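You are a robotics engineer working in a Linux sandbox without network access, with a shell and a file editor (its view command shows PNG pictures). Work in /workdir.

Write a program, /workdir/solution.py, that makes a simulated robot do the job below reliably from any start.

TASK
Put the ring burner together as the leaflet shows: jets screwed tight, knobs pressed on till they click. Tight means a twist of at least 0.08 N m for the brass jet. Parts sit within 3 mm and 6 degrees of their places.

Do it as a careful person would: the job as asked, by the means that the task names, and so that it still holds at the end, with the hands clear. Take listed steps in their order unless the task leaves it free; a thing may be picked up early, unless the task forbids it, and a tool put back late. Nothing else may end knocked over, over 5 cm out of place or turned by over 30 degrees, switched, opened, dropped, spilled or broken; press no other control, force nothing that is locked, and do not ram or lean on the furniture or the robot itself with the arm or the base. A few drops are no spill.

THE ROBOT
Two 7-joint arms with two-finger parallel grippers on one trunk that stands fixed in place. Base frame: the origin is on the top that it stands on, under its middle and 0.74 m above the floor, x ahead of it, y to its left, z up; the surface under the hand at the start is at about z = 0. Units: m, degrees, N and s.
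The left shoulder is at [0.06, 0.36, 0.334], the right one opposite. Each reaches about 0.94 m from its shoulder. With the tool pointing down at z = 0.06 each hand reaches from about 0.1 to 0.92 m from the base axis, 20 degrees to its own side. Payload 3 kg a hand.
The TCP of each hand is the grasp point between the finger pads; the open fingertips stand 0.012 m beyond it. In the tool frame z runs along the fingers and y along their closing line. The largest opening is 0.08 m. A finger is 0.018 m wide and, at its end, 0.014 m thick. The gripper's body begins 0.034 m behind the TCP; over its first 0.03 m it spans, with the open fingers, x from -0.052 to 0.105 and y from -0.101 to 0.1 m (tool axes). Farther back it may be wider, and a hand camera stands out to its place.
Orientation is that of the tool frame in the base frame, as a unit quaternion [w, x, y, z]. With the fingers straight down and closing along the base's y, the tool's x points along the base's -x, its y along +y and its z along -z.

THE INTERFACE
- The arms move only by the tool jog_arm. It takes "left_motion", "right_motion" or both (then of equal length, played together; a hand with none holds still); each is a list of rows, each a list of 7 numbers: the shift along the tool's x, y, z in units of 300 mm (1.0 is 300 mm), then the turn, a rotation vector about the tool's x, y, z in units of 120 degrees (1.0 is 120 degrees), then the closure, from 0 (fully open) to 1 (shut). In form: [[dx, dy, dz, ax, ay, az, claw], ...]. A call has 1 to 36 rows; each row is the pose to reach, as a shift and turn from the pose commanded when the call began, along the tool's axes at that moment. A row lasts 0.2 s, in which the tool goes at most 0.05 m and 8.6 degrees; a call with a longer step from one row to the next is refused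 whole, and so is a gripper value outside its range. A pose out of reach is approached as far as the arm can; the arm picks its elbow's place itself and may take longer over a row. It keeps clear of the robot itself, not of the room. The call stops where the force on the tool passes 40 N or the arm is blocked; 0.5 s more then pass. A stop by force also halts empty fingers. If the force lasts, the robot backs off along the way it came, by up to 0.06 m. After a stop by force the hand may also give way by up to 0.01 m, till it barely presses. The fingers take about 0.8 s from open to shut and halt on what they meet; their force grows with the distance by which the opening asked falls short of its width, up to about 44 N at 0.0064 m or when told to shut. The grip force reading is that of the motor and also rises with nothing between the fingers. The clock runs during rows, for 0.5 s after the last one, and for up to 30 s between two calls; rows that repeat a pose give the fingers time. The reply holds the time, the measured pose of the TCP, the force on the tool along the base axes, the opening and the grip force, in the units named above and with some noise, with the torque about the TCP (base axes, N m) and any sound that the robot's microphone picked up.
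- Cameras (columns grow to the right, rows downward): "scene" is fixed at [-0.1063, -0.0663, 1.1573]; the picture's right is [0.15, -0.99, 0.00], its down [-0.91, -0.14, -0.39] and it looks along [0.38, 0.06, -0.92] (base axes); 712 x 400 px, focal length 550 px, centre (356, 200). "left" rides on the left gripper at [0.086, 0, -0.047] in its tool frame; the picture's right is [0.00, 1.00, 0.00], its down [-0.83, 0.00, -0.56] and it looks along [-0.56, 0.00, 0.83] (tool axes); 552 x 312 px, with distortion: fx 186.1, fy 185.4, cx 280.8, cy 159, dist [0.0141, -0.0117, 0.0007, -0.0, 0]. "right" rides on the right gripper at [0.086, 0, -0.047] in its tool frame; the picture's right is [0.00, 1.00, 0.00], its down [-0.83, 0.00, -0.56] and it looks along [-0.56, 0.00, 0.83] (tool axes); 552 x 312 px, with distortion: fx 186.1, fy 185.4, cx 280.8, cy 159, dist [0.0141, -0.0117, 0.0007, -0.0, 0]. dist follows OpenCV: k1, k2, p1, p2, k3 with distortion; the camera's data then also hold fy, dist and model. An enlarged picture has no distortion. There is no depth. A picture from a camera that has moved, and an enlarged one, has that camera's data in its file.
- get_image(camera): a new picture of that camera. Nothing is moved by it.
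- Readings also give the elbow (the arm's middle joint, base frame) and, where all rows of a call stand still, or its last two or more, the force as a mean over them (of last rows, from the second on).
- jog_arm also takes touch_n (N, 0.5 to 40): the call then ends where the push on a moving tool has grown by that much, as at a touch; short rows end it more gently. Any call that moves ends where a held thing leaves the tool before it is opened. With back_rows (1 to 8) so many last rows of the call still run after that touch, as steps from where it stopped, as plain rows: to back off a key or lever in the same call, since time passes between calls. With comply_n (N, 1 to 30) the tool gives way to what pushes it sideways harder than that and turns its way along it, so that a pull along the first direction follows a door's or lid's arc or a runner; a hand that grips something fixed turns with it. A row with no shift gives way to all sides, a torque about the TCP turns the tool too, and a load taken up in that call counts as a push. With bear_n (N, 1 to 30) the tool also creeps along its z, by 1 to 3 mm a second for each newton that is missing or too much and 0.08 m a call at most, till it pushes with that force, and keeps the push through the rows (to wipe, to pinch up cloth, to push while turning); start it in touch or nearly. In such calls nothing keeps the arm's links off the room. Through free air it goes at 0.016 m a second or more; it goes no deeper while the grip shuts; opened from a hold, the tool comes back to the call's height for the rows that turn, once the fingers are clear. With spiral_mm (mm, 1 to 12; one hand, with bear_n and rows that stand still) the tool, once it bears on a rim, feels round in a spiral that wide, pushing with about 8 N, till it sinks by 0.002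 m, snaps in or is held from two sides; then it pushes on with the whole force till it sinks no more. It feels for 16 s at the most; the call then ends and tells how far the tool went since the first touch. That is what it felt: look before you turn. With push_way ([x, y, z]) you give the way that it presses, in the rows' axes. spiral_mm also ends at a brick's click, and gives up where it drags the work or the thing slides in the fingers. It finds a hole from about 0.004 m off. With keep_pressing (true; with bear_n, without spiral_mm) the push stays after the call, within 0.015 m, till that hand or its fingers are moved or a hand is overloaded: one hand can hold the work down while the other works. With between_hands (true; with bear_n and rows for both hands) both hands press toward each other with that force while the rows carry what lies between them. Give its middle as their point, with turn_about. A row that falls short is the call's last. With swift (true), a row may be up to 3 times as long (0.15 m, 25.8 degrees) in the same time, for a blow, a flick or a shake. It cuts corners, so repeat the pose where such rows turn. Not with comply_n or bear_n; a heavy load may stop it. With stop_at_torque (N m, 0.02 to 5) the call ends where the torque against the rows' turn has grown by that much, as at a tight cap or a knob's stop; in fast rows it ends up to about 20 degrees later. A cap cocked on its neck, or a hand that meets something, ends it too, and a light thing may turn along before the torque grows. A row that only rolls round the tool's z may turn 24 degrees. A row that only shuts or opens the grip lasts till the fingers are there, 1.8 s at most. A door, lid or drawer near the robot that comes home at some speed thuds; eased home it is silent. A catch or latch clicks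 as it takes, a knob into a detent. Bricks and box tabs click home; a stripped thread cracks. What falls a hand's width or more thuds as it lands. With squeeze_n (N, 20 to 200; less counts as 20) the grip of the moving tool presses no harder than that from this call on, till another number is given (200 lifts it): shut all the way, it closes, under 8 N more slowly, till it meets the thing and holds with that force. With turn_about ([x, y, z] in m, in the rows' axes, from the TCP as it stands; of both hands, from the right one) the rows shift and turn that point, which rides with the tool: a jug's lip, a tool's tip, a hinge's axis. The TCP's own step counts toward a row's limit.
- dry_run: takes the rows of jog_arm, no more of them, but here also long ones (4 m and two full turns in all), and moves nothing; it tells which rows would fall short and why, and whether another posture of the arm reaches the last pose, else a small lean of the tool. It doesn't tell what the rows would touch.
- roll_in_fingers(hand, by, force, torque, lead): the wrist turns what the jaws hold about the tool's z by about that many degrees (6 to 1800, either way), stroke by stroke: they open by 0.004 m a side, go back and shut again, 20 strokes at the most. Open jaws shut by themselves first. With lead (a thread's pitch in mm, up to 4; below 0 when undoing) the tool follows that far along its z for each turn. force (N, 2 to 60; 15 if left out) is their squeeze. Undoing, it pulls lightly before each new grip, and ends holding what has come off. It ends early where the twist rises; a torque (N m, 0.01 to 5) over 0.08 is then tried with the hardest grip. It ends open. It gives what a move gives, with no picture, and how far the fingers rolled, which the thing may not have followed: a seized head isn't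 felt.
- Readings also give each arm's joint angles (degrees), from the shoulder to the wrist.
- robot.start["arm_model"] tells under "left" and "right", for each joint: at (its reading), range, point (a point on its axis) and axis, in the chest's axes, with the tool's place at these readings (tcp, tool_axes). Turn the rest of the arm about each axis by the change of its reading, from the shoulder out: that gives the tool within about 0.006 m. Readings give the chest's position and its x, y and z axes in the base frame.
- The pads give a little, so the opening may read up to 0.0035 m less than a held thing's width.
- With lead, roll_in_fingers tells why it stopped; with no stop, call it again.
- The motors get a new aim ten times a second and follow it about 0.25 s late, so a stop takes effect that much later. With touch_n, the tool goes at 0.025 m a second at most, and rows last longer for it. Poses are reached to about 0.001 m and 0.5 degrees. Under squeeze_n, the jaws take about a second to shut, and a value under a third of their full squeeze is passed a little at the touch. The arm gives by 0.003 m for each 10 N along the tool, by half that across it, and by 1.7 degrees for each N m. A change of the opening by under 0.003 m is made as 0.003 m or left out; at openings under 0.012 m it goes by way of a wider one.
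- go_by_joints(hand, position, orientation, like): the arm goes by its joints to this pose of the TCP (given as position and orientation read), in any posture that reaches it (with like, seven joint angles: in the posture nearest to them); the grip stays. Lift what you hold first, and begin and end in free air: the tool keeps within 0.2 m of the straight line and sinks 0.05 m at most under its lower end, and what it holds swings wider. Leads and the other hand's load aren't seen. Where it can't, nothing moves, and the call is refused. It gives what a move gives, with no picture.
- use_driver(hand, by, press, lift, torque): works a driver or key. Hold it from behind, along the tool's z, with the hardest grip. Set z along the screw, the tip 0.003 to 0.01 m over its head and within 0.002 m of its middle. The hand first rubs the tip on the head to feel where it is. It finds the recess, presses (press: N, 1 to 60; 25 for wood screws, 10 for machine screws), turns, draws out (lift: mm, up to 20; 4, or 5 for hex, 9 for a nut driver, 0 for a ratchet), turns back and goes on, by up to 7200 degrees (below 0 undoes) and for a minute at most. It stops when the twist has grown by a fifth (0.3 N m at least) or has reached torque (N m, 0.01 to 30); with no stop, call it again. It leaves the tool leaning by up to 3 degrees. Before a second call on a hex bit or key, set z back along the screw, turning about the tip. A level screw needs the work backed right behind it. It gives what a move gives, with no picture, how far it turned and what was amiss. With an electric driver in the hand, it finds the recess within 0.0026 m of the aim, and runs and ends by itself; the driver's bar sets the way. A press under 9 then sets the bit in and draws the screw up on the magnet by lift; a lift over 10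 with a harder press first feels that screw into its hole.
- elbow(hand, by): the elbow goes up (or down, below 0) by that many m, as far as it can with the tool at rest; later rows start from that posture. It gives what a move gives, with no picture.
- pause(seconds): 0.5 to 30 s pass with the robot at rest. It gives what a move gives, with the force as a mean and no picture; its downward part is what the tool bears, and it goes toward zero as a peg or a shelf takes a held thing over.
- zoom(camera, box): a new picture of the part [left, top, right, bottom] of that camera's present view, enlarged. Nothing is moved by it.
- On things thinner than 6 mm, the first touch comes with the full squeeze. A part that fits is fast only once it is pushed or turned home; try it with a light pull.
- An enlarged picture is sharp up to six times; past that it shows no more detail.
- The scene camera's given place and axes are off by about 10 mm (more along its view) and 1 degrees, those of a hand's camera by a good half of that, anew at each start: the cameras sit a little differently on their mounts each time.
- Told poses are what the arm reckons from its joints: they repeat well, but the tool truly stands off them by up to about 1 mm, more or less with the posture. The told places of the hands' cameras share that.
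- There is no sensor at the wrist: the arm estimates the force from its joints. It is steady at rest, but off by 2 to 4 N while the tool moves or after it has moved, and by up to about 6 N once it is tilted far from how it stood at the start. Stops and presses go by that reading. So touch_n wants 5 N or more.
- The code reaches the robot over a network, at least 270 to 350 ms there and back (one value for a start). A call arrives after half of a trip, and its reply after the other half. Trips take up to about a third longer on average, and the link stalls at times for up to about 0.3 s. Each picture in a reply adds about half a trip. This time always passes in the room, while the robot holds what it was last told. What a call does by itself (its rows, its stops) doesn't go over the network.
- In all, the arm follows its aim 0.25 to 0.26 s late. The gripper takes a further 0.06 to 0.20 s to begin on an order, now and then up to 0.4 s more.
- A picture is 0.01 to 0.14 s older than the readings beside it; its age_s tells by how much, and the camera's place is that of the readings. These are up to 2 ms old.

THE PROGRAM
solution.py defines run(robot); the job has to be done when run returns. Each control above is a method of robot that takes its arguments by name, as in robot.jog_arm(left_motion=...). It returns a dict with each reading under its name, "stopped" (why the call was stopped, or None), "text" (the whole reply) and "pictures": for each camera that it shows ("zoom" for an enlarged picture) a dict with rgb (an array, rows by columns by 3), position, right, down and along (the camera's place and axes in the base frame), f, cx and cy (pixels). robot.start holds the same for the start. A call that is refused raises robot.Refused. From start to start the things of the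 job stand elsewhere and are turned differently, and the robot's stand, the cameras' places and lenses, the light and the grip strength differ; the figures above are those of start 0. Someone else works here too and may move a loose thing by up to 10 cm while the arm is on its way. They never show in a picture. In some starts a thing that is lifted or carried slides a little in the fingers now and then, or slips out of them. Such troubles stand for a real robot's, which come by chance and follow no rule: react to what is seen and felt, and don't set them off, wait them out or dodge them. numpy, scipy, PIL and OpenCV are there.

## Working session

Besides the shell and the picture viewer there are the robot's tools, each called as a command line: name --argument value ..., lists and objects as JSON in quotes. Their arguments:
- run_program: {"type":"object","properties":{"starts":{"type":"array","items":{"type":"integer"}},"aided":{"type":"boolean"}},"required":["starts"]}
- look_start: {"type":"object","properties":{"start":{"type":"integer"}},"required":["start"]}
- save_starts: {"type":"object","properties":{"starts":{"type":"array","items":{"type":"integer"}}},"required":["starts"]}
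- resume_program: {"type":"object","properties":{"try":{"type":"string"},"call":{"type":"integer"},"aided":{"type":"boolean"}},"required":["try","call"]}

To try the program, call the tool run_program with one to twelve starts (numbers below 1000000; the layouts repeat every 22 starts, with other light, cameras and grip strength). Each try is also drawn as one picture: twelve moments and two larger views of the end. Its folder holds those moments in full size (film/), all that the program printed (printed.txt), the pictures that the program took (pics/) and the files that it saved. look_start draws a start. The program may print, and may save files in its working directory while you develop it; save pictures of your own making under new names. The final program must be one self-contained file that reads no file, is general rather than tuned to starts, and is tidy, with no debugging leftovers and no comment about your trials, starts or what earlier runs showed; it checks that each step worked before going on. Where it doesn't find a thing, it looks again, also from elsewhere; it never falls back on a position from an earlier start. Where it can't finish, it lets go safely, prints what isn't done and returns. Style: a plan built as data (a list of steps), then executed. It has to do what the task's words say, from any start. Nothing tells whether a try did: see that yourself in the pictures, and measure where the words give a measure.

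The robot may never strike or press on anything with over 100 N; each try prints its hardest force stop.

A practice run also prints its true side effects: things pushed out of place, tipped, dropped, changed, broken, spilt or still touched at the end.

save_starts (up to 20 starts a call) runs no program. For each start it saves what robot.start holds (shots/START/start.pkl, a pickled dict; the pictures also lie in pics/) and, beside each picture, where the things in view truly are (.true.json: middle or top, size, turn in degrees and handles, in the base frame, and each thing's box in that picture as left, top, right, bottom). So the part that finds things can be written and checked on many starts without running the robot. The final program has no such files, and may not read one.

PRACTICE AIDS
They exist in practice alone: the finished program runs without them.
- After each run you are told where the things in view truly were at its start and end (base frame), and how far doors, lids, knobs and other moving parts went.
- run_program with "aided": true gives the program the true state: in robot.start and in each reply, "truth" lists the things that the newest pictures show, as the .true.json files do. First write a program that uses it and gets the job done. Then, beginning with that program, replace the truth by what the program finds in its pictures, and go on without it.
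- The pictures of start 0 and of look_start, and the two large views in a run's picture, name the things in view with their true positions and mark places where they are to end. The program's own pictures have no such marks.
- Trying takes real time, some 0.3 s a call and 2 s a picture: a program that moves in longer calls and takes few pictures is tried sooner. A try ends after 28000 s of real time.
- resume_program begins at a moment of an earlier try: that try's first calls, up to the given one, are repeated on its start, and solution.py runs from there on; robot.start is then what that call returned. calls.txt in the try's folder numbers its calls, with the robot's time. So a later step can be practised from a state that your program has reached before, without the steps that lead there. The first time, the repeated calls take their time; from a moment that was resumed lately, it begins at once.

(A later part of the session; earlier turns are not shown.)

```bash
cd /workdir && cat src/e_arm.py src/f_room.py
```

```text
# ---------------------------------------------------------------- one arm

FULL_GAP = 80 * MM
SIDEWAYS_GIVE = 0.15 * MM       # for each newton
PICTURE_SIZE, PICTURE_CENTRE, PICTURE_FOCUS = np.array([552, 312]), np.array([280.8, 159]), 186


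class Setback(Exception):
    """A step did not come out as planned."""


class Shortfall(Setback):
    """A move ended short of its goal."""


class Cramp(Setback):
    """No grip has room enough."""


class Loss(Setback):
    """A part is nowhere to be seen."""


class Refusal(Shortfall):
    """The robot refused a call and did not move."""


def hindrance(reply):
    """What kept a move from its end, or None."""
    if reply["stopped"]:
        return reply["stopped"].split(" (the")[0]
    return "out of reach" if "out of reach" in reply["text"] else None


class Arm:
    """T is the tool's measured pose, aim its commanded one, and held_at a held part's pose in the tool's frame."""

    def __init__(self, robot, name):
        self.robot, self.name = robot, name
        self.links = Linkage(robot.start["arm_model"][name], robot.start["chest position"])
        self.mount = np.eye(4)
        self.held = self.held_at = self.held_width = None
        self.read(robot.start)
        self.closure = float(np.clip(1 - self.gap / FULL_GAP, 0, 1))

    def read(self, reply):
        w, *xyz = reply[f"{self.name}_orientation"]
        self.T = self.aim = pose(reply[f"{self.name}_position"], Rotation.from_quat([*xyz, w]).as_matrix())
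        self.q = np.radians(reply[f"{self.name}_joint angles"]) * self.links.signs
        self.gap = reply[f"{self.name}_finger_gap"]
        self.force = np.array(reply[f"{self.name}_contact_force"])

    def call(self, control, goal=None, **arguments):
        """Runs a control that should end at the goal, and watches over the held part."""
        gap = self.gap
        try:
            reply = getattr(self.robot, control)(**arguments)
        except self.robot.Refused as refusal:
            raise Refusal(f"{control} was refused: {refusal}") from None
        self.read(reply)
        if goal is not None and not hindrance(reply) and close(self.T, goal, 1.6, 1.2):
            self.aim = goal
        if self.held and (heard := reply["text"].partition("heard:")[2].split("\n")[0]):
            self.held.clicked = "snap" in heard or "click" in heard or (self.held.clicked and "pop" not in heard)
        if self.held and ("left the tool" in (reply["stopped"] or "") or self.gap < gap - 6 * MM):
            lost, self.held = self.held, None
            raise Setback(f"the {lost.kind.name} slipped out of the fingers")
        return reply

    def require(self, goal, reply):
        if hindrance(reply) or not close(self.T, goal, 15, 8):
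            raise Shortfall(f"the {self.name} arm did not arrive ({hindrance(reply) or 'it ended elsewhere'})")

    def motion(self, path):
        steps = [np.eye(4) if T is self.aim else inverse(self.aim) @ T for T in path]
        return {f"{self.name}_motion": [
            [*map(float, step[:3, 3] / 0.3), *map(float, np.degrees(spin_vector(step[:3, :3])) / 120), self.closure]
            for step in steps]}

    def jog(self, path, **options):
        return self.call("jog_arm", None if "bear_n" in options else path[-1], **self.motion(path), **options)

    def can_reach(self, goal):
        return "fall short" not in self.robot.dry_run(**self.motion(between(self.aim, goal)))["text"]

    def glide(self, goal, step=30 * MM, step_degrees=5.0):
        """Moves along the straight way to the goal, easing in and out."""
        distance, degrees = apart(self.aim, goal)
        count = int(np.ceil(1.5 * max(distance / step, degrees / step_degrees, 0.1)))
        path = blend(self.aim, goal, (1 - np.cos(np.pi * np.arange(1, count + 1) / count)) / 2)
        for first in range(0, count, 36):
            self.require(path[first:first + 36][-1], self.jog(path[first:first + 36]))

    def creep(self, goal, step=5 * MM):
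        """Moves slowly to the goal and stops at a touch; tells whether it got there."""
        self.jog(between(self.aim, goal, step, 2)[:36], touch_n=10)
        return apart(self.T, goal)[0] < 3 * MM

    def trim(self, goal):
        """Makes up for the sag under a load."""
        for _ in range(2):
            if not close(self.T, goal, 0.9, 0.5):
                self.jog(blend(self.aim, goal @ inverse(self.T) @ self.aim, [0.8]))

    def bear(self, force, seconds, aside=0, **options):
        """Pushes down with that force for so long, with the aim shifted aside."""
        return self.jog([shifted(self.aim, aside)] * min(36, int(seconds / 0.2) + 1), bear_n=force,
                        push_way=(-Z @ self.aim[:3, :3]).tolist(), **options)

    def swing(self, q, halvings=3):
        """Moves straight in the joints' space into the posture q, in legs that keep the tool near a straight line."""
        poses = self.links.tool(np.linspace(self.q, q, 9))
        goal, way = poses[-1], poses[:, :3, 3]
        bulge = np.linalg.norm(way - np.linspace(way[0], way[-1], 9), axis=1).max()
        if bulge < 0.17 and way[:, 2].min() > way[[0, -1], 2].min() - 0.035 or not halvings:
            *xyz, w = map(float, Rotation.from_matrix(goal[:3, :3]).as_quat())
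            try:
                return self.require(goal, self.call(
                    "go_by_joints", goal, hand=self.name, position=goal[:3, 3].tolist(), orientation=[w, *xyz],
                    like=np.degrees(q * self.links.signs).tolist()))
            except Refusal:
                if not halvings:
                    return self.glide(goal)
        for stop in (self.q + q) / 2, q:
            self.swing(stop, halvings - 1)

    def set_gap(self, gap):
        self.closure = float(np.clip(1 - gap / FULL_GAP, 0, 1))
        self.jog([self.aim])

    def pixels(self, points, T=None):
        """Where the points lie in the hand camera's whole picture with the tool at T."""
        seen = apply(inverse((self.T if T is None else T) @ CAMERA @ self.mount), points)
        return PICTURE_CENTRE + PICTURE_FOCUS * seen[..., :2] / np.maximum(seen[..., 2:], 10 * MM)

    def look(self, points, border):
        """An enlarged picture that takes in the points and a border around them."""
        around = np.reshape(points, (-1, 1, 3)) + border * np.vstack([np.eye(3), -np.eye(3)])
        pixels = np.clip(self.pixels(around.reshape(-1, 3)), 0, PICTURE_SIZE)
        half = PICTURE_SIZE / 2 * max(1 / 6, *np.ptp(pixels, axis=0) / PICTURE_SIZE)
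        middle = np.clip((pixels.min(0) + pixels.max(0)) / 2, half, PICTURE_SIZE - half)
        box = [int(round(edge)) for edge in (*middle - half, *middle + half)]
        return View(self.robot.zoom(camera=self.name, box=box)["pictures"]["zoom"], self)
# ---------------------------------------------------------------- keeping clear

FAR = 40 * MM
TRAVEL_HEIGHT = 0.17
ANY_SWAY = 90
# The left arm's posture out of the way, with its shoulder turned to leave room in front, and an easy one.
PARKED, EASY = (-12, -16, 78, 128, 16, 56, 0), np.radians([0, 0, 0, 130, 0, 50, 0])
# Joint moves that leave a downward tool's orientation about as it is.
LEVEL_MOVES = np.array([(1, 0, 0, 0, 0, 0, 1), (0, 1, 0, -1, 0, 0, 0), (0, 0, 0, 1, 0, -1, 0)])
WALL = Shape([block(705, 900, -1500, 1500, 0, 1500), block(640, 900, 480, 1500, 70, 260)], step=100)
UNSEEN = Shape([Prism([[(520, 0), (680, 280), (800, 280), (800, 0)]], (-700, 700), ON_EDGE)], step=100)
POLE = Shape([block(-100, 92, -28, 28, 60, 128), Lathe([(0, 0), (48, 0), (48, 110), (42, 110), (42, 950), (0, 950)])],
             step=30)
FOOT = Shape([Prism([[(74, -40), (74, 40), (25, 97), (-20, 97), (-155, 75), (-155, -75), (-20, -97), (25, -97)]],
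                    (0, 18)), Lathe([(0, 0), (70, 0), (58, 100), (56, 200), (0, 200)])], step=20)

# The robot keeps its arms out of this space around the pole, and its hands out of this one around each foot.
TRUNK = Shape([Lathe([(0, 0), (60, 0), (60, 950), (0, 950)])], step=30)
BARRED = Shape([Lathe([(0, 0), (101, 0), (101, 150), (88, 175), (88, 200), (0, 200)])], step=20)


def clearance(points, bodies, radii=0.0):
    """The least distance, up to FAR, from each set of points or balls to the placed shapes."""
    sets = points.reshape(-1, *points.shape[-2:])
    radii, gaps = np.broadcast_to(radii, sets.shape[1]), np.full(len(sets), FAR)
    axes = np.ascontiguousarray(sets.transpose(2, 0, 1))
    low, high = axes.min(2), axes.max(2)
    for shape, T in bodies:
        middle = apply(T, shape.middle)[:, None]
        reach = (np.abs(T[:3, :3]) @ shape.half + radii.max() + FAR)[:, None]
        rows = np.flatnonzero(((low < middle + reach) & (high > middle - reach)).all(0))
        if len(rows):
            row, point = np.nonzero((np.abs(axes[:, rows] - middle[..., None]) < reach[..., None]).all(0))
            np.minimum.at(gaps, rows[row], shape.distance(apply(inverse(T), sets[rows[row], point])) - radii[point])
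    return gaps.reshape(points.shape[:-2])


def finger_points(gap):
    return np.vstack([apply(T, FINGER.skin(3.5 * MM)) for T in finger_places(gap)])


def finger_corners(gap):
    return np.array(list(itertools.product((-9 * MM, 9 * MM), (-gap / 2, gap / 2), (12 * MM,))))


@dataclass(eq=False)
class Thing:
    """A part; it has no pose while it is held or lost."""
    kind: object
    T: np.ndarray
    fitted: bool = False
    clicked: bool = False


class Room:
    """The two arms among everything that they must not hit.

    Shunned are the moves that went wrong; daring is by how many mm less room will do for a grip in a tight place."""

    def __init__(self, robot):
        self.arms = [Arm(robot, "left"), Arm(robot, "right")]
        self.fixtures = [(WALL, np.eye(4)), (POLE, np.eye(4))]
        self.fixtures += [(FOOT, pose(arm.links.shoulder * (1, 1, 0))) for arm in self.arms]
        self.barred = [(BARRED, T) for _, T in self.fixtures[2:]]
        self.board = self.frame = None
        self.holders, self.things = [], []
        self.shunned, self.daring = [], 0

    def other(self, arm):
        return self.arms[arm is self.arms[0]]

    def blame(self, arm, final):
        """How much speaks against a move of the arm to that pose, from like ones that went wrong."""
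        return sum(weight for move, weight in self.shunned if move.arm is arm and close(move.final, final, 25, 20))

    def allows(self, poses):
        """Whether the robot lets a hand go to each of these poses; what juts out from the palm needs more room."""
        palm = PALM.skin(10 * MM)
        return clearance(apply(poses, palm), self.barred, np.where(np.abs(palm[:, 0]) > 40 * MM, 7, 3) * MM) > 0

    def bodies(self, *left_out):
        if self.frame is None:
            return self.fixtures + [(UNSEEN, np.eye(4))]
        return (self.fixtures + [(LEAFLET, self.board), (BOARD, self.board)] + [(FRAME, self.frame)][FRAME in left_out:]
                + [(HOLDER, T) for T in self.holders]
                + [(thing.kind.shape, thing.T) for thing in self.things if thing.T is not None and thing not in left_out])

    @staticmethod
    def parked(arm):
        return np.radians(PARKED) * np.where(np.arange(7) % 2, 1, arm.links.side)

    def is_parked(self, arm):
        return close(arm.T, arm.links.tool(self.parked(arm)), 30, 15)

    def arm_clearance(self, arm, q, beside=None):
        """How far the links keep from the room, from each other and from the other arm in the posture beside."""
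        balls = arm.links.balls(q)
        moving = BALL_LINK >= 1
        links = moving & ~HAND_BALLS
        other = self.other(arm)
        if beside is None:
            beside = other.q if self.is_parked(other) else self.parked(other)
        across = np.linalg.norm(balls[:, moving, None] - other.links.balls(beside), axis=-1)
        across -= BALL_RADIUS[moving, None] + BALL_RADIUS + BALL_MARGIN
        return np.min([arm.links.own_clearance(balls), across.min((1, 2)),
                       clearance(balls[:, links], self.bodies() + [(TRUNK, np.eye(4))], BALL_RADIUS[links]),
                       (balls[:, links, 2] - BALL_RADIUS[links]).min(1) - 20 * MM], axis=0)

    def postures(self, arm, targets):
        """The easiest posture for each target and its cost, which is infinite where there is none."""
        q, reached = arm.links.postures(targets)
        play, stretch = arm.links.play(q), np.maximum(1.5 - q[..., 3], 0)
        twist = np.abs(q[..., [2, 4]]).sum(2) + 0.2 * np.abs(q[..., 6] - (arm.links.low[6] + arm.links.high[6]) / 2)
        ease = np.where(reached & (play > 4) & (stretch < 0.7), twist + 8 * stretch + 3 * np.maximum(1 - play / 20, 0), np.inf)
        ranks, costs = ease.argsort(1).argsort(1), np.full(ease.shape, np.inf)
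        for first, last in (0, 1), (1, 5), (5, 24):
            tried = (ranks >= first) & (ranks < last) & (ease < costs.min(1, keepdims=True))
            if tried.any():
                room = self.arm_clearance(arm, q[tried])
                costs[tried] = np.where(room > 8 * MM, ease[tried] + 3 * (1 - room / FAR), np.inf)
        return q[np.arange(len(q)), costs.argmin(1)], costs.min(1)

    def follow(self, arm, q, targets):
        """The postures near q that reach the targets, and which of them do so with room to spare."""
        q, reached = arm.links.follow(q, targets)
        return q, reached & (arm.links.play(q) > 4) & (self.arm_clearance(arm, q) > 8 * MM)

    def passage(self, arm):
        load = (arm.held.kind, arm.held_at) if arm.held else ()
        return Passage(self, arm, self.bodies() + self.barred, arm.gap, *load, beside=self.other(arm).q)

    def rise(self, arm):
        """Takes the hand up to travelling height, by feel where no way is known to be clear."""
        q = self.passage(arm).raised(arm.q)
        if q is None:
            arm.creep(shifted(arm.T, 60 * MM * Z))
        elif q is not arm.q:
            with suppress(Shortfall):
                arm.glide(arm.links.tool(q))

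    def cross(self, arm, q):
        """Takes the raised arm over everything and down into the posture q."""
        passage = self.passage(arm)
        stops = passage.route(arm.q, q)
        if stops is None:
            legs = passage.route(arm.q, self.parked(arm)), passage.route(self.parked(arm), q)
            if None in legs:
                raise Setback(f"the {arm.name} arm finds no clear way")
            stops = legs[0] + legs[1]
        for stop in stops:
            arm.swing(stop)
        if stops[-1] is not q:
            arm.glide(arm.links.tool(q), 20 * MM)

    def travel(self, arm, q, gap=None):
        """Takes the arm to the posture q, with the other one out of the way; empty fingers go to the gap."""
        other = self.other(arm)
        if not self.is_parked(other):
            self.rise(other)
            self.cross(other, self.parked(other))
        regrip = gap is not None and abs(gap - arm.gap) > 2 * MM
        if np.abs(q - arm.q).max() < 0.35 and not regrip:
            if self.passage(arm).straight(arm.q, arm.links.tool(q)) is not None:
                return arm.glide(arm.links.tool(q), 15 * MM)
        self.rise(arm)
        if regrip:
            arm.set_gap(gap)
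        self.cross(arm, q)

    def station(self, arm, eye, points):
        """Brings the hand camera to the eye point, turned so that it sees the points past the fingers."""
        turns = [pointing_down(yaw, tilt) for yaw in range(0, 360, 15) for tilt in (-35, -25, -15, 0, 15, 30)]
        poses = np.array([pose(eye - R @ CAMERA[:3, 3], R) for R in turns])
        spread = np.array([np.abs((arm.pixels(points, T) - (280, 120)) / (260, 120)).max() for T in poses])
        poses, spread = poses[np.argsort(spread)[:48]], np.sort(spread)[:48]
        q, costs = self.postures(arm, poses)
        costs += 6 * spread
        costs[clearance(apply(poses, self.passage(arm).points), self.bodies()) < 20 * MM] = np.inf
        if not np.isfinite(costs.min()):
            raise Setback(f"the {arm.name} camera can't get there")
        self.travel(arm, q[costs.argmin()], FULL_GAP)


class Passage:
    """Ways for one arm past the bodies, with its fingers at the gap and maybe a part of some kind between them."""

    def __init__(self, room, arm, bodies, gap, kind=None, held_at=None, beside=None):
        self.room, self.arm, self.links, self.bodies, self.beside = room, arm, arm.links, bodies, beside
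        load = [apply(held_at, kind.shape.skin()[::2])] if kind else []
        self.points = np.vstack([PALM.skin(10 * MM), finger_points(gap)[::2], *load])
        self.sway = kind.sway if kind else ANY_SWAY

    def leeway(self, q, thin=1):
        """For each posture how far the links and the hand keep from things, and the hand from the table."""
        hand = apply(self.links.tool(q), self.points[::thin])
        return np.c_[self.room.arm_clearance(self.arm, q, self.beside), clearance(hand, self.bodies),
                     hand[..., 2].min(1) - TRAVEL_HEIGHT + 45 * MM]

    def tilts(self, q):
        return np.degrees(np.arccos(np.clip(-self.links.tool(q)[:, 2, 2], -1, 1)))

    def straight(self, q, goal):
        """The posture in which a straight move from q to the goal ends, or None where that way isn't clear."""
        postures = self.links.trace(q, between(self.links.tool(q), goal, 15 * MM))
        if postures is None or self.links.play(postures).min() < min(2, self.links.play(q) - 2):
            return None
        leeway = self.leeway(postures)[:, :2]
        return postures[-1] if np.all(leeway > np.minimum(leeway[0], 8 * MM) - 3 * MM) else None

    def raised(self, q):
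        """The posture at or near travelling height that a straight move from q leads to, or None."""
        T = self.links.tool(q)
        outward = unit((T[:3, 3] - self.links.shoulder) * (1, 1, 0))
        for less, lean in itertools.product((0, 40 * MM), (0, 0.3, -0.3, 0.7)):
            rise = TRAVEL_HEIGHT - less - apply(T, self.points)[:, 2].min()
            end = q if rise < 5 * MM else self.straight(q, shifted(T, rise * (Z + lean * outward)))
            if end is not None:
                return end
        return None

    def route(self, start, end):
        """Postures to swing through from the posture start to over the posture end, or None."""
        end = self.raised(end)
        if start is None or end is None:
            return None
        ends = np.array([start, end])
        spare, steepest = self.leeway(ends, 3), self.tilts(ends).max() + self.sway

        def free(q):
            needed = (spare - 3 * MM + 15 * MM * np.abs(q[:, None] - ends).max(2, keepdims=True)).min(1)
            return ((self.leeway(q, 3) > np.minimum(needed, 20 * MM)).all(1) & (self.tilts(q) < steepest)
                    & (self.links.play(q) > 1))

        def linked(a, b):
            return bool(free(np.linspace(a, b, int(np.degrees(np.abs(b - a).max()) / 4) + 3)[1:-1]).all())

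        return [end] if linked(start, end) else detour(start, end, free, linked, len(self.room.shunned))


def detour(start, end, free, linked, seed):
    """A short chain of linked postures from start (left out) to end, sought among free ones drawn by chance."""
    chance, count = np.random.default_rng(seed), 500
    stops = start + (end - start) * (chance.uniform(-0.1, 1.1, (count, 1)) + chance.normal(0, 0.2, (count, 7))).clip(0, 1)
    stops[:, 1:6] += chance.uniform(-0.2, 1.2, (count, 1)).clip(0, 1) * (EASY - stops)[:, 1:6]
    stops += chance.normal(0, 0.2, (count, len(LEVEL_MOVES))) @ LEVEL_MOVES
    stops = np.vstack([start, end, stops[free(stops)][:150]])
    lengths = 0.5 + cdist(stops, stops)
    lengths[0, 1] = lengths[1, 0] = np.inf
    tried = set()
    while len(tried) < 400:
        before = dijkstra(lengths, indices=0, return_predecessors=True)[1]
        chain = [1]
        while chain[0] > 0:
            chain.insert(0, before[chain[0]])
        if chain[0] < 0:
            return None
        for a, b in sorted(zip(chain, chain[1:]), key=min):
            if (a, b) not in tried and not linked(stops[a], stops[b]):
                lengths[a, b] = lengths[b, a] = np.inf
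                lengths[max(a, b)] *= 1.05
            tried.add((a, b))
            if np.isinf(lengths[a, b]):
                break
        else:
            return list(stops[chain[1:-1]]) + [end]
    return None
```

```bash
cd /workdir && cat src/h_moves.py src/j_plan.py
```

```text
# ---------------------------------------------------------------- choosing grips and ways

HOVER = 55 * MM
# Places on the table, in the board's axes.
TABLE = np.stack(np.meshgrid(np.arange(-0.34, 0.33, CELL), np.arange(-0.7, 0.71, CELL), 0), -1).reshape(-1, 3)
UPRIGHT, LYING = 0, 90
# The room in mm that the fingers and the rest of the hand need. Less is asked of a move the further it has come.
Margins = namedtuple("Margins", "fingers palm")
PICK_PLANNED, PICK_SEEN = Margins(0.7, 3), Margins(0, 1.5)
SEAT_PLANNED, SEAT_HELD, SEAT_SEEN = Margins(-1.2, 4.5), Margins(-1.8, 2.5), Margins(-2.5, 1.5)
# What a move costs more each time that it went wrong or that the arm fell short in it, and when it is given up.
WENT_WRONG, FELL_SHORT, GIVEN_UP = 6, 25, 45
# The tool comes to the hover pose in the posture q and goes on to the final pose with its fingers at the gap.
# The part, so wide between the pads, has the pose held_at in the tool's frame.
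Move = namedtuple("Move", "cost arm q hover final gap width held_at")


def eased(margins, by):
    return Margins(margins.fingers - by / 2, margins.palm - by)


def nudged(move, final):
    """The move with a slightly different final pose, or None where that is far from its own."""
    if close(final, move.final, 8, 6):
        return move._replace(final=final, hover=shifted(final, move.hover[:3, 3] - move.final[:3, 3]))
    return None


def varied(options, count):
    """So many of the first moves, leaving out those that are much like an earlier one."""
    given = []
    for move in options:
        if not any(move.arm is other.arm and np.abs(move.q - other.q).max() < 0.6 for other in given):
            given.append(move)
            yield move
            if len(given) == count:
                return


def grip_poses(grip):
    """Tool poses in a part's frame, the same once the closing fingers have turned the part into line, and their costs."""
    found = []
    for tip, lean, degrees, aside, skew in itertools.product(*grip[1:6]):
        height, lined_up = tip + 6 * abs(np.cos(np.radians(lean))) + 9 * abs(np.sin(np.radians(lean))), 90 * round(skew / 90)
        T = mm(R=turn(Z, degrees)) @ mm(*aside, height, turn(Y, 180 + lean)) @ mm(z=-6)
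        found.append((T @ mm(R=turn(Z, skew)), T @ mm(R=turn(Z, lined_up)),
                      abs(lean) / 15 + 1.5 * grip.tips.index(tip) + abs(skew - lined_up) / 5))
    return map(np.array, zip(*found))


def hand_costs(poses, gap, bodies, own=(), margins=PICK_PLANNED):
    """What it costs that the hand comes near things at these poses; infinite where it touches them or its own part."""
    fingers, costs = finger_points(gap), np.zeros(len(poses))
    tips = fingers[:, 2] > 7 * MM
    for points, needed, ample in [(fingers[tips], margins.fingers, 0.7), (PALM.skin(10 * MM), margins.palm, 15),
                                  (fingers[~tips], margins.fingers, 5)]:
        for chunk in np.array_split(np.flatnonzero(np.isfinite(costs)), len(poses) // 200 + 1):
            if len(chunk):
                placed = apply(poses[chunk], points)
                room = np.minimum(clearance(placed, bodies), placed[..., 2].min(1)) / MM
                free = np.minimum(room, clearance(placed, own) / MM) > needed
                costs[chunk] += np.where(free, 3 * np.maximum(1 - room / ample, 0), np.inf)
    return costs


def hover_poses(finals, backs, gap, bodies, margins):
    """For each final pose the first of the poses so far back from which the hand gets there, and which have one."""
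    palm, fingers = PALM.skin(10 * MM), finger_points(gap)
    needed = np.repeat((margins.palm, margins.fingers), (len(palm), len(fingers))) * MM - 0.5 * MM
    hovers, found = finals.copy(), np.zeros(len(finals), bool)
    for back in backs:
        free = ~found
        for share in 1, 0.65, 0.3:
            hands = apply(shifted(finals, share * back)[free], np.vstack([palm, fingers]))
            free[free] = clearance(hands, bodies, needed) > 0
        hovers[free], found = shifted(finals, back)[free], found | free
    return hovers, found


def moves(room, arms, finals, ways_in, costs, gap, width, holds):
    """Moves to the cheaper final poses from the hover poses that ways_in gives for them, the best first."""
    order = np.argsort(costs)[:min(720, np.isfinite(costs).sum())]
    holds, found = np.broadcast_to(holds, finals.shape), {arm: [] for arm in arms}
    for first in range(0, len(order), 72):
        wanting = [arm for arm in arms if len(found[arm]) < 6]
        if not wanting:
            break
        hovers, free = ways_in(finals[order[first:first + 72]])
        hovers, chosen = hovers[free], order[first:first + 72][free]
        for arm in wanting if free.any() else ():
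            q, strains = room.postures(arm, finals[chosen])
            q, good = room.follow(arm, q, hovers)
            places = hovers[:, :3, 3]
            rises, outward = np.maximum(TRAVEL_HEIGHT - places[:, 2:], 0), unit((places - arm.links.shoulder) * (1, 1, 0))
            good &= np.isfinite(strains) & np.any(
                [room.follow(arm, q, shifted(hovers, rises * (Z + lean * outward)))[1] for lean in (0, 0.7)], axis=0)
            for index, hover, posture, strain in zip(chosen[good], hovers[good], q[good], strains[good]):
                way, blame = np.abs(posture - arm.q).max(), room.blame(arm, finals[index])
                cost = costs[index] + strain + min(2.0, 3 * way) + 0.15 * way + blame
                if blame < GIVEN_UP:
                    found[arm].append(Move(cost, arm, posture, hover, finals[index], gap, width, holds[index]))
    return sorted(itertools.chain(*found.values()), key=lambda move: move.cost)


def from_above(height, gap, bodies, margins):
    return lambda finals: hover_poses(finals, [height * MM * Z], gap, bodies, margins)


def slightness(kind, holds):
    """What it costs that the pads reach only a little over the line along which a round part is widest."""
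    if not kind.spine:
        return 0.0
    x, _, z = np.moveaxis(apply(holds, np.outer(kind.spine, Z) * MM), -1, 0) / MM
    depth = np.minimum(9 - np.abs(x), 12 - z).max(1)
    return np.where(depth > 2.5, 1.5 * np.maximum(5 - depth, 0), np.inf)


def picks(room, kind, T, grip, bodies, price=lambda held_at: 0.0):
    """Moves that bring the open fingers round a part at T; the price of a hold says how well it serves later."""
    poses, lined_up, costs = grip_poses(grip)
    margins = eased(PICK_PLANNED, room.daring)
    centred = T @ poses
    possible = (centred[:, 2, 2] < -0.3) & (np.abs(centred[:, 2, 1]) < (0.45 if abs(T[2, 2]) > 0.7 else 0.15))
    possible &= angle(T[:3, 2], Z) <= grip.steepest
    costs = costs[possible] + 4 * np.abs(centred[possible, 2, 1])
    lifts = np.array([0, 1.5, 3, 4.5][:2 if T[2, 2] > 0.99 else 4])
    centred, lined_up = (np.vstack([shifted(T @ column[possible], lift * MM * Z) for lift in lifts])
                         for column in (poses, lined_up))
    holds = np.linalg.inv(lined_up) @ T
    costs = (costs + lifts[:, None]).ravel() + slightness(kind, holds)
    costs[np.isfinite(costs)] += [price(held_at) for held_at in holds[np.isfinite(costs)]]
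    centred, holds, costs = (column[np.isfinite(costs)] for column in (centred, holds, costs))
    for rank, (margin, sweep) in enumerate(grip.openings if len(costs) else ()):
        finals, gap = centred @ mm(y=sweep), (grip.width + 2 * (margin + abs(sweep))) * MM
        total = costs + 2 * rank + hand_costs(finals, gap, bodies, [(kind.shape, T)], margins)
        total[np.isfinite(total)] += np.where(room.allows(finals[np.isfinite(total)]), 0, np.inf)
        if sweep:
            total += hand_costs(finals, grip.width * MM, bodies, margins=margins)
            total[np.abs(headroom(kind.shape, finals @ holds, bodies) - headroom(kind.shape, T, bodies)) > MM] = np.inf

        def ways_in(finals):
            backs = -finals[:, :3, 2], Z, unit(Z * 2 + finals[:, :3, 2] * (1, 1, 0))
            return hover_poses(finals, [HOVER * back for back in backs], gap, bodies + [(kind.shape, T)], margins)

        yield from moves(room, room.arms, finals, ways_in, total, gap, grip.width * MM, holds)


def seating_costs(kind, finals, gap, bodies, margins):
    return hand_costs(shifted(finals, kind.stop * MM * Z), gap, bodies, margins=margins)


def seatings(room, arm, kind, held_at, width, seat, bodies, margins=SEAT_PLANNED):
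    """Moves that put a held part on its seat."""
    if angle(held_at[:3, 2], -Z) > max(abs(lean) for grip in kind.grips for lean in grip.leans) + 5:
        return []
    finals = np.array([seat @ mm(R=turn(Z, degrees)) @ inverse(held_at) for degrees in kind.turns])
    gap = width + kind.slack * MM
    return moves(room, [arm], finals, from_above(kind.entry + 22, gap, bodies, margins),
                 seating_costs(kind, finals, gap, bodies, margins), gap, width, held_at)


def righting(kind, held_at, aim):
    """The tool's tilt that sets a held part down nearest to the aimed tilt, and how far it stays off it."""
    hand = np.vstack([finger_corners(0), PALM.creases[0]])
    tilts = np.arange(-70, 71)
    ups = np.c_[np.sin(np.radians(tilts)), np.zeros(len(tilts)), -np.cos(np.radians(tilts))]
    needed = np.where(hand[:, 2] > 0, 0.8 * MM, 6 * MM)
    drops = (ups @ apply(held_at, kind.shape.creases[0][::5]).T).min(1) - (ups @ hand.T - needed).min(1)
    misses = np.abs(np.degrees(np.arccos(np.clip(ups @ held_at[:3, 2], -1, 1))) - aim)
    misses = np.where(drops > 0, 200 + 10 * drops / MM, misses)
    best = np.argmin(misses + np.abs(tilts) / 10)
    return tilts[best], misses[best]


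def free_spots(room, shape, near, bodies):
    """Level places on the board or the table with room around them, spread out, the nearest first."""
    places = apply(room.board, TABLE[np.abs(TABLE[:, 1]) < 0.61])[:, :2]
    spots = floors(places[(places[:, 0] > 0.17) & (places[:, 0] < 0.51) & (np.abs(places[:, 1]) < 0.66)], bodies)
    spots = spots[spots[:, 2] < BOARD_TOP + 2 * MM]
    ring = circle(shape.radius + 10 * MM, 0, 10 * MM)[0]
    under = clearance((spots[:, None] + ring - 2 * MM * Z)[..., None, :], [(BOARD, room.board)]) < 0
    level = under.all(1) | (spots[:, 2] < 2 * MM) & ~under.any(1)
    around = np.vstack([circle(radius * shape.radius, z * MM, 10 * MM)[0] for z in (15, 60) for radius in (0.1, 0.5, 1)])
    others = [body for body in bodies if body[0] is not BOARD]
    chosen = []
    for spot in sorted(spots[level & (clearance(spots[:, None] + around, others) > 22 * MM)],
                       key=lambda spot: np.linalg.norm(spot - near)):
        if len(chosen) < 14 and all(np.linalg.norm(spot - other) > 35 * MM + 5 * MM * len(chosen) for other in chosen):
            chosen.append(spot)
    return chosen


def set_downs(room, arm, kind, held_at, width, tilt, spot, bodies):
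    """Moves that put a held part down on the spot, with the tool at that tilt."""
    finals = np.array([resting(kind.shape, pointing_down(yaw, tilt) @ held_at[:3, :3], spot) @ inverse(held_at)
                       for yaw in range(0, 360, 20)])
    gap = width + 12 * MM
    finals = shifted(finals, max(spot[2] + MM - apply(finals[0], finger_points(gap))[:, 2].min(), 0) * Z)
    return moves(room, [arm], finals, from_above(30, gap, bodies, PICK_PLANNED), hand_costs(finals, gap, bodies),
                 gap, width, held_at)


def come_to_rest(kind, T, aim):
    """The pose that a part takes when it is let go at T, close to the aimed tilt."""
    R = swing(T[:3, 2], Z if aim == UPRIGHT else T[:3, 2] * (1, 1, 0)) @ T[:3, :3]
    ground = np.r_[apply(T, kind.shape.middle)[:2], apply(T, kind.shape.creases[0])[:, 2].min()]
    return turned_right(kind, resting(kind.shape, R, ground), [], [])


class Planner:
    """Chooses how a part gets to its seat: straight from where it lies, or by way of setting it down anew."""

    def __init__(self, room, kind, seat, bodies):
        self.room, self.kind, self.seat, self.bodies = room, kind, seat, bodies + room.barred
        self.seating_costs, self.onward_costs = {}, {}

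    def can_come(self, move):
        """Whether the empty hand gets to the move."""
        return Passage(self.room, move.arm, self.bodies, move.gap).route(Room.parked(move.arm), move.q) is not None

    def can_carry(self, q, move):
        """Whether the loaded hand gets from the posture q to the move."""
        passage = Passage(self.room, move.arm, self.bodies, move.width, self.kind, move.held_at)
        return passage.route(passage.raised(q), move.q) is not None

    def seating(self, arm, q, held_at, width, margins=SEAT_PLANNED):
        """The best move that takes the held part from the posture q to its seat, or None."""
        options = seatings(self.room, arm, self.kind, held_at, width, self.seat, self.bodies, margins)
        return next((move for move in options[:2] + options[2::3][:3] if self.can_carry(q, move)), None)

    def seating_cost(self, move):
        axes = move.held_at[:3, 2:].round(3).ravel(), move.held_at[:3, 0].round(1) * (self.kind.turns != ALL_ROUND)
        key = (move.arm, *np.concatenate(axes))
        if key not in self.seating_costs:
            options = seatings(self.room, move.arm, self.kind, move.held_at, move.width, self.seat, self.bodies)
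            self.seating_costs[key] = options[0].cost if options else np.inf
        return self.seating_costs[key]

    def direct(self, T):
        """The best move that takes the part at T in a hold in which it can be seated, or None."""
        best = None
        for rank, grip in enumerate(self.kind.grips):
            bound = best.cost - 1 if best else np.inf
            if bound < 6 + 3 * rank:
                break
            options = [move._replace(cost=move.cost + 2 * rank + self.seating_cost(move) / 2)
                       for move in itertools.islice(picks(self.room, self.kind, T, grip, self.bodies), 40)]
            options = sorted((move for move in options if move.cost < bound), key=lambda move: move.cost)
            best = next((move for move in varied(options, 4)
                         if self.can_come(move) and self.seating(move.arm, move.q, move.held_at, move.width)), best)
        return best

    def righting_picks(self, T, aim):
        """Moves that take the part at T in a hold in which it can be set down at the aimed tilt."""

        def price(held_at):
            miss = righting(self.kind, held_at, aim)[1]
            return miss / 5 if miss < 0.85 * self.kind.regrips[aim].play else np.inf

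        for grip in self.kind.regrips[aim].grips:
            yield from varied(picks(self.room, self.kind, T, grip, self.bodies, price), 4)

    @cached_property
    def spots(self):
        return free_spots(self.room, self.kind.shape, self.seat[:3, 3], self.bodies)

    def onward_cost(self, move, aim):
        """What it costs to take the part on from where the move sets it down at the aimed tilt."""
        T = come_to_rest(self.kind, move.final @ move.held_at, aim)
        key = tuple(T[:3, 2:].round(2).ravel())
        if key not in self.onward_costs:
            onward = self.direct(T) if aim == UPRIGHT else self.indirect(T, [UPRIGHT])
            self.onward_costs[key] = onward.cost if onward else np.inf
        return self.onward_costs[key]

    def put_down(self, arm, q, held_at, width, aim, anyhow=False, content=np.inf):
        """The best move from the posture q that sets the part down at the aimed tilt in a handy place, or anyhow.

        The search ends at the first place from which taking the part on costs less than content."""
        tilt, miss = righting(self.kind, held_at, aim)
        if miss >= self.kind.regrips[aim].play and not anyhow:
            return None
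        options = [move._replace(cost=move.cost + 0.2 * rank + 2 * choice) for rank, spot in enumerate(self.spots)
                   for choice, move in enumerate(varied(
                       set_downs(self.room, arm, self.kind, held_at, width, tilt, spot, self.bodies), 2))]
        priced = ((0 if anyhow else self.onward_cost(move, aim), move) for move in sorted(options, key=lambda move: move.cost))
        found = []
        for onward, move in itertools.islice((pair for pair in priced if np.isfinite(pair[0])), 6):
            if self.can_carry(q, move):
                found.append(move._replace(cost=move.cost + onward))
                if onward < content:
                    break
        return min(found, key=lambda move: move.cost, default=None)

    def parking(self, arm, anyhow):
        """The best move that sets the arm's part down, upright if its hold allows that, and the aimed tilt."""
        aims = [aim for aim, regrip in self.kind.regrips.items() if righting(self.kind, arm.held_at, aim)[1] < regrip.play]
        for aim, forced in [(aim, False) for aim in aims[:1]] + anyhow * [(min(aims, default=UPRIGHT), True)]:
            if move := self.put_down(arm, arm.q, arm.held_at, arm.held_width, aim, forced, 16 if aim == UPRIGHT else 28):
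                return move, aim
        return None, None

    def indirect(self, T, aims=(UPRIGHT, LYING)):
        """The best move that takes the part at T so that it can be set down in a handier way, or None."""
        for aim in filter(self.kind.regrips.get, aims if T[2, 2] < 0.85 else [UPRIGHT]):
            for move in self.righting_picks(T, aim):
                if self.can_come(move) and self.put_down(move.arm, move.q, move.held_at, move.width, aim):
                    return move._replace(cost=move.cost + 10 + aim)
        return None
# ---------------------------------------------------------------- the plan (lengths in mm, angles in degrees)

ALL_ROUND = tuple(range(0, 360, 15))
ANY_LEAN = [lean for lean in range(-175, 181, 5) if abs(lean) <= 120 or lean % 15 == 0]
# A family of grips: the width between the pads, how far over the part's foot the fingertips may end, how far the tool
# may lean off the part's axis, the turns about that axis at which it may come, how far off the axis, its own turns,
# its openings (the room that an open finger leaves, and how far the closing fingers sweep the part along), and how
# far the part may be tilted.
Grip = namedtuple("Grip", "width tips leans approaches asides skews openings steepest",
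                  defaults=((0,), ALL_ROUND, ((0, 0),), (0,), ((5, 0), (2.5, 0)), 180))
# A way of setting a part down: how many degrees off the aimed tilt it may be let go, and the grips that take it for that.
Regrip = namedtuple("Regrip", "play grips")


def leaning(width, tips, approaches=ALL_ROUND):
    return tuple(Grip(width, tips, leans, approaches) for leans in ((0,), (-15, 15), (-30, 30)))


@dataclass(frozen=True, eq=False)
class Kind:
    name: str
    shape: Shape
    colour: str
    grips: tuple                        # those in which it can be seated, the better ones first
    regrips: dict                       # the ways of setting it down, by their tilts
    entry: float                        # the height over its seat at which it begins to meet its mates
    turns: tuple = ALL_ROUND            # the turns about its axis at which it sits right
    stop: float = 0                     # the height over its seat below which the hand can't follow it
    slack: float = 7                    # how far the fingers open to let it go there
    sway: float = ANY_SWAY              # how far it may tilt on the way
    spine: tuple = ()                   # the heights at which a round part has its full width
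    reversible: bool = False
    attitudes: tuple = round_attitudes(90)


def small(name, shape, colour, grips, **others):
    """A kind of round part that fits between the fingers and may lie any way."""
    usual, length = grips[0], 2 * shape.middle[2] / MM
    sweep = (FULL_GAP / MM - usual.width) / 2 - 2.5
    leaned = usual._replace(leans=ANY_LEAN)
    swept = leaned._replace(openings=[(2.5, share * sweep) for share in (-0.5, 0.5, -1, 1)])
    shallow = Grip(usual.width, [tip for tip in max(usual.tips) + np.arange(-6, 7, 3) if tip > 0],
                   range(-40, 41, 5), asides=[(x, 0) for x in range(-6, 7, 3)],
                   openings=[(2.5, share * sweep) for share in (0, -0.5, 0.5, -1, 1)], steepest=50)
    skewed = Grip(usual.width, (*usual.tips, min(usual.tips) - 6, max(usual.tips) + 6), (-90, 90),
                  skews=(-45, -30, -15, 15, 30, 45), openings=((9, 0),))
    endwise = Grip(length, (length / 2 - 9,), (-90, 90), skews=(75, 90, 105), openings=((7, 0),))
    regrips = {UPRIGHT: Regrip(26, (leaned, shallow, swept)), LYING: Regrip(26, (leaned, skewed, endwise, swept))}
    spine = tuple(z for z in range(int(length) + 1) if shape.distance(np.array([usual.width / 2 - 1.6, 0, z]) * MM) < 0.3 * MM)
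    return Kind(name, shape, colour, grips, regrips, spine=spine, **others)


def ring(name, shape, colour, **others):
    """A kind of large, heavy ring, which is taken across its band and kept level."""
    grips = (Grip(45, (5,), asides=((0, -68), (0, 68))),)
    return Kind(name, shape, colour, grips, {UPRIGHT: Regrip(26, grips)}, slack=3.5, sway=8,
                attitudes=RING_ATTITUDES, **others)


SUPPORT_GRIPS = (*leaning(10, (66,), (180,)), Grip(10, (66,), (0, -15, 15), (0,)),
                 Grip(10, (74,), (35, 45), (180,), ((25, 0), (35, 0))))
BY_FACES = Grip(10, (66, 45, 20), ANY_LEAN, (0, 180))
BY_EDGES = Grip(21, (42, 30), (-65, -55, -45, 45, 55, 65), (90, 270), ((-4, 0), (4, 0)))
SUPPORT_REGRIPS = {UPRIGHT: Regrip(3, (BY_FACES, BY_EDGES)),
                   LYING: Regrip(26, (BY_FACES, Grip(21, (45, 30, 10), (-105, -90, -75, 75, 90, 105), (90, 270))))}
KINDS = {kind.name: kind for kind in [
    ring("flame ring", FLAME_RING, "brass", entry=6, stop=2),
    small("flame cap", CAP, "brass", (Grip(56, (5.5,)),), entry=5, stop=1.5, slack=3),
    small("collar", COLLAR, "copper", leaning(43.6, (2, 7, 11)), entry=60, stop=17, reversible=True),
    small("knob", KNOB, "red", leaning(33.5, (2, 6, 10)), entry=12),
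    small("jet", JET, "brass", (Grip(17, (2,)),), entry=8.5),
    ring("burner ring", BURNER_RING, "grey", entry=7.5, turns=(0, 180)),
    small("tube", TUBE, "grey", leaning(36, (30, 18, 8)), entry=32, attitudes=round_attitudes(94.5)),
    small("cup", CUP, "grey", leaning(56, (2, 7, 10)), entry=7.5),
    Kind("pan support", SUPPORT, "black", SUPPORT_GRIPS, SUPPORT_REGRIPS, entry=27, turns=(0,),
         attitudes=SUPPORT_ATTITUDES)]}

# A step fastens a part of a kind on its seat in the frame, where it rests on the parts of the steps named as mates.
Step = namedtuple("Step", "name kind seat mates fasten")


def build_plan():
    studs = dict(zip(("middle", "right", "left"), STUDS))
    rows = [(f"{side} jet", "jet", mm(*at, 28), (), Job.screw) for side, at in studs.items()]
    rows += [(f"{side} tube", "tube", mm(*at, 20), (), Job.set_in) for side, at in studs.items()]
    rows += [(f"{side} collar", "collar", mm(*at, 23), (f"{side} tube",), Job.slip_over) for side, at in studs.items()]
    rows += [("cup", "cup", mm(z=75.4), ("middle tube",), Job.set_in),
             ("burner ring", "burner ring", mm(z=75.4), ("right tube", "left tube"), Job.set_in),
             ("flame ring", "flame ring", mm(z=87.4), ("burner ring",), Job.set_in),
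             ("flame cap", "flame cap", mm(z=87.7), ("cup",), Job.set_in)]
    rows += [(f"pan support {number}", "pan support", at @ mm(z=35), (), Job.set_in)
             for number, at in enumerate(SOCKETS, 1)]
    rows += [(f"{side} knob", "knob", mm(*at, 36), (), Job.press) for side, at in zip(("right", "left"), STEMS)]
    return [Step(name, KINDS[kind], seat, mates, fasten) for name, kind, seat, mates, fasten in rows]


def run(robot):
    plan = build_plan()
    job = Job(robot, plan)
    try:
        for step in plan:
            job.carry_out(step)
    except Setback as setback:
        print(f"Stopped: {setback}.")
    job.withdraw()
    undone = [step.name for step in plan if step.name not in job.done]
    print(f"Not done: {', '.join(undone)}." if undone else "The burner is put together.")
```

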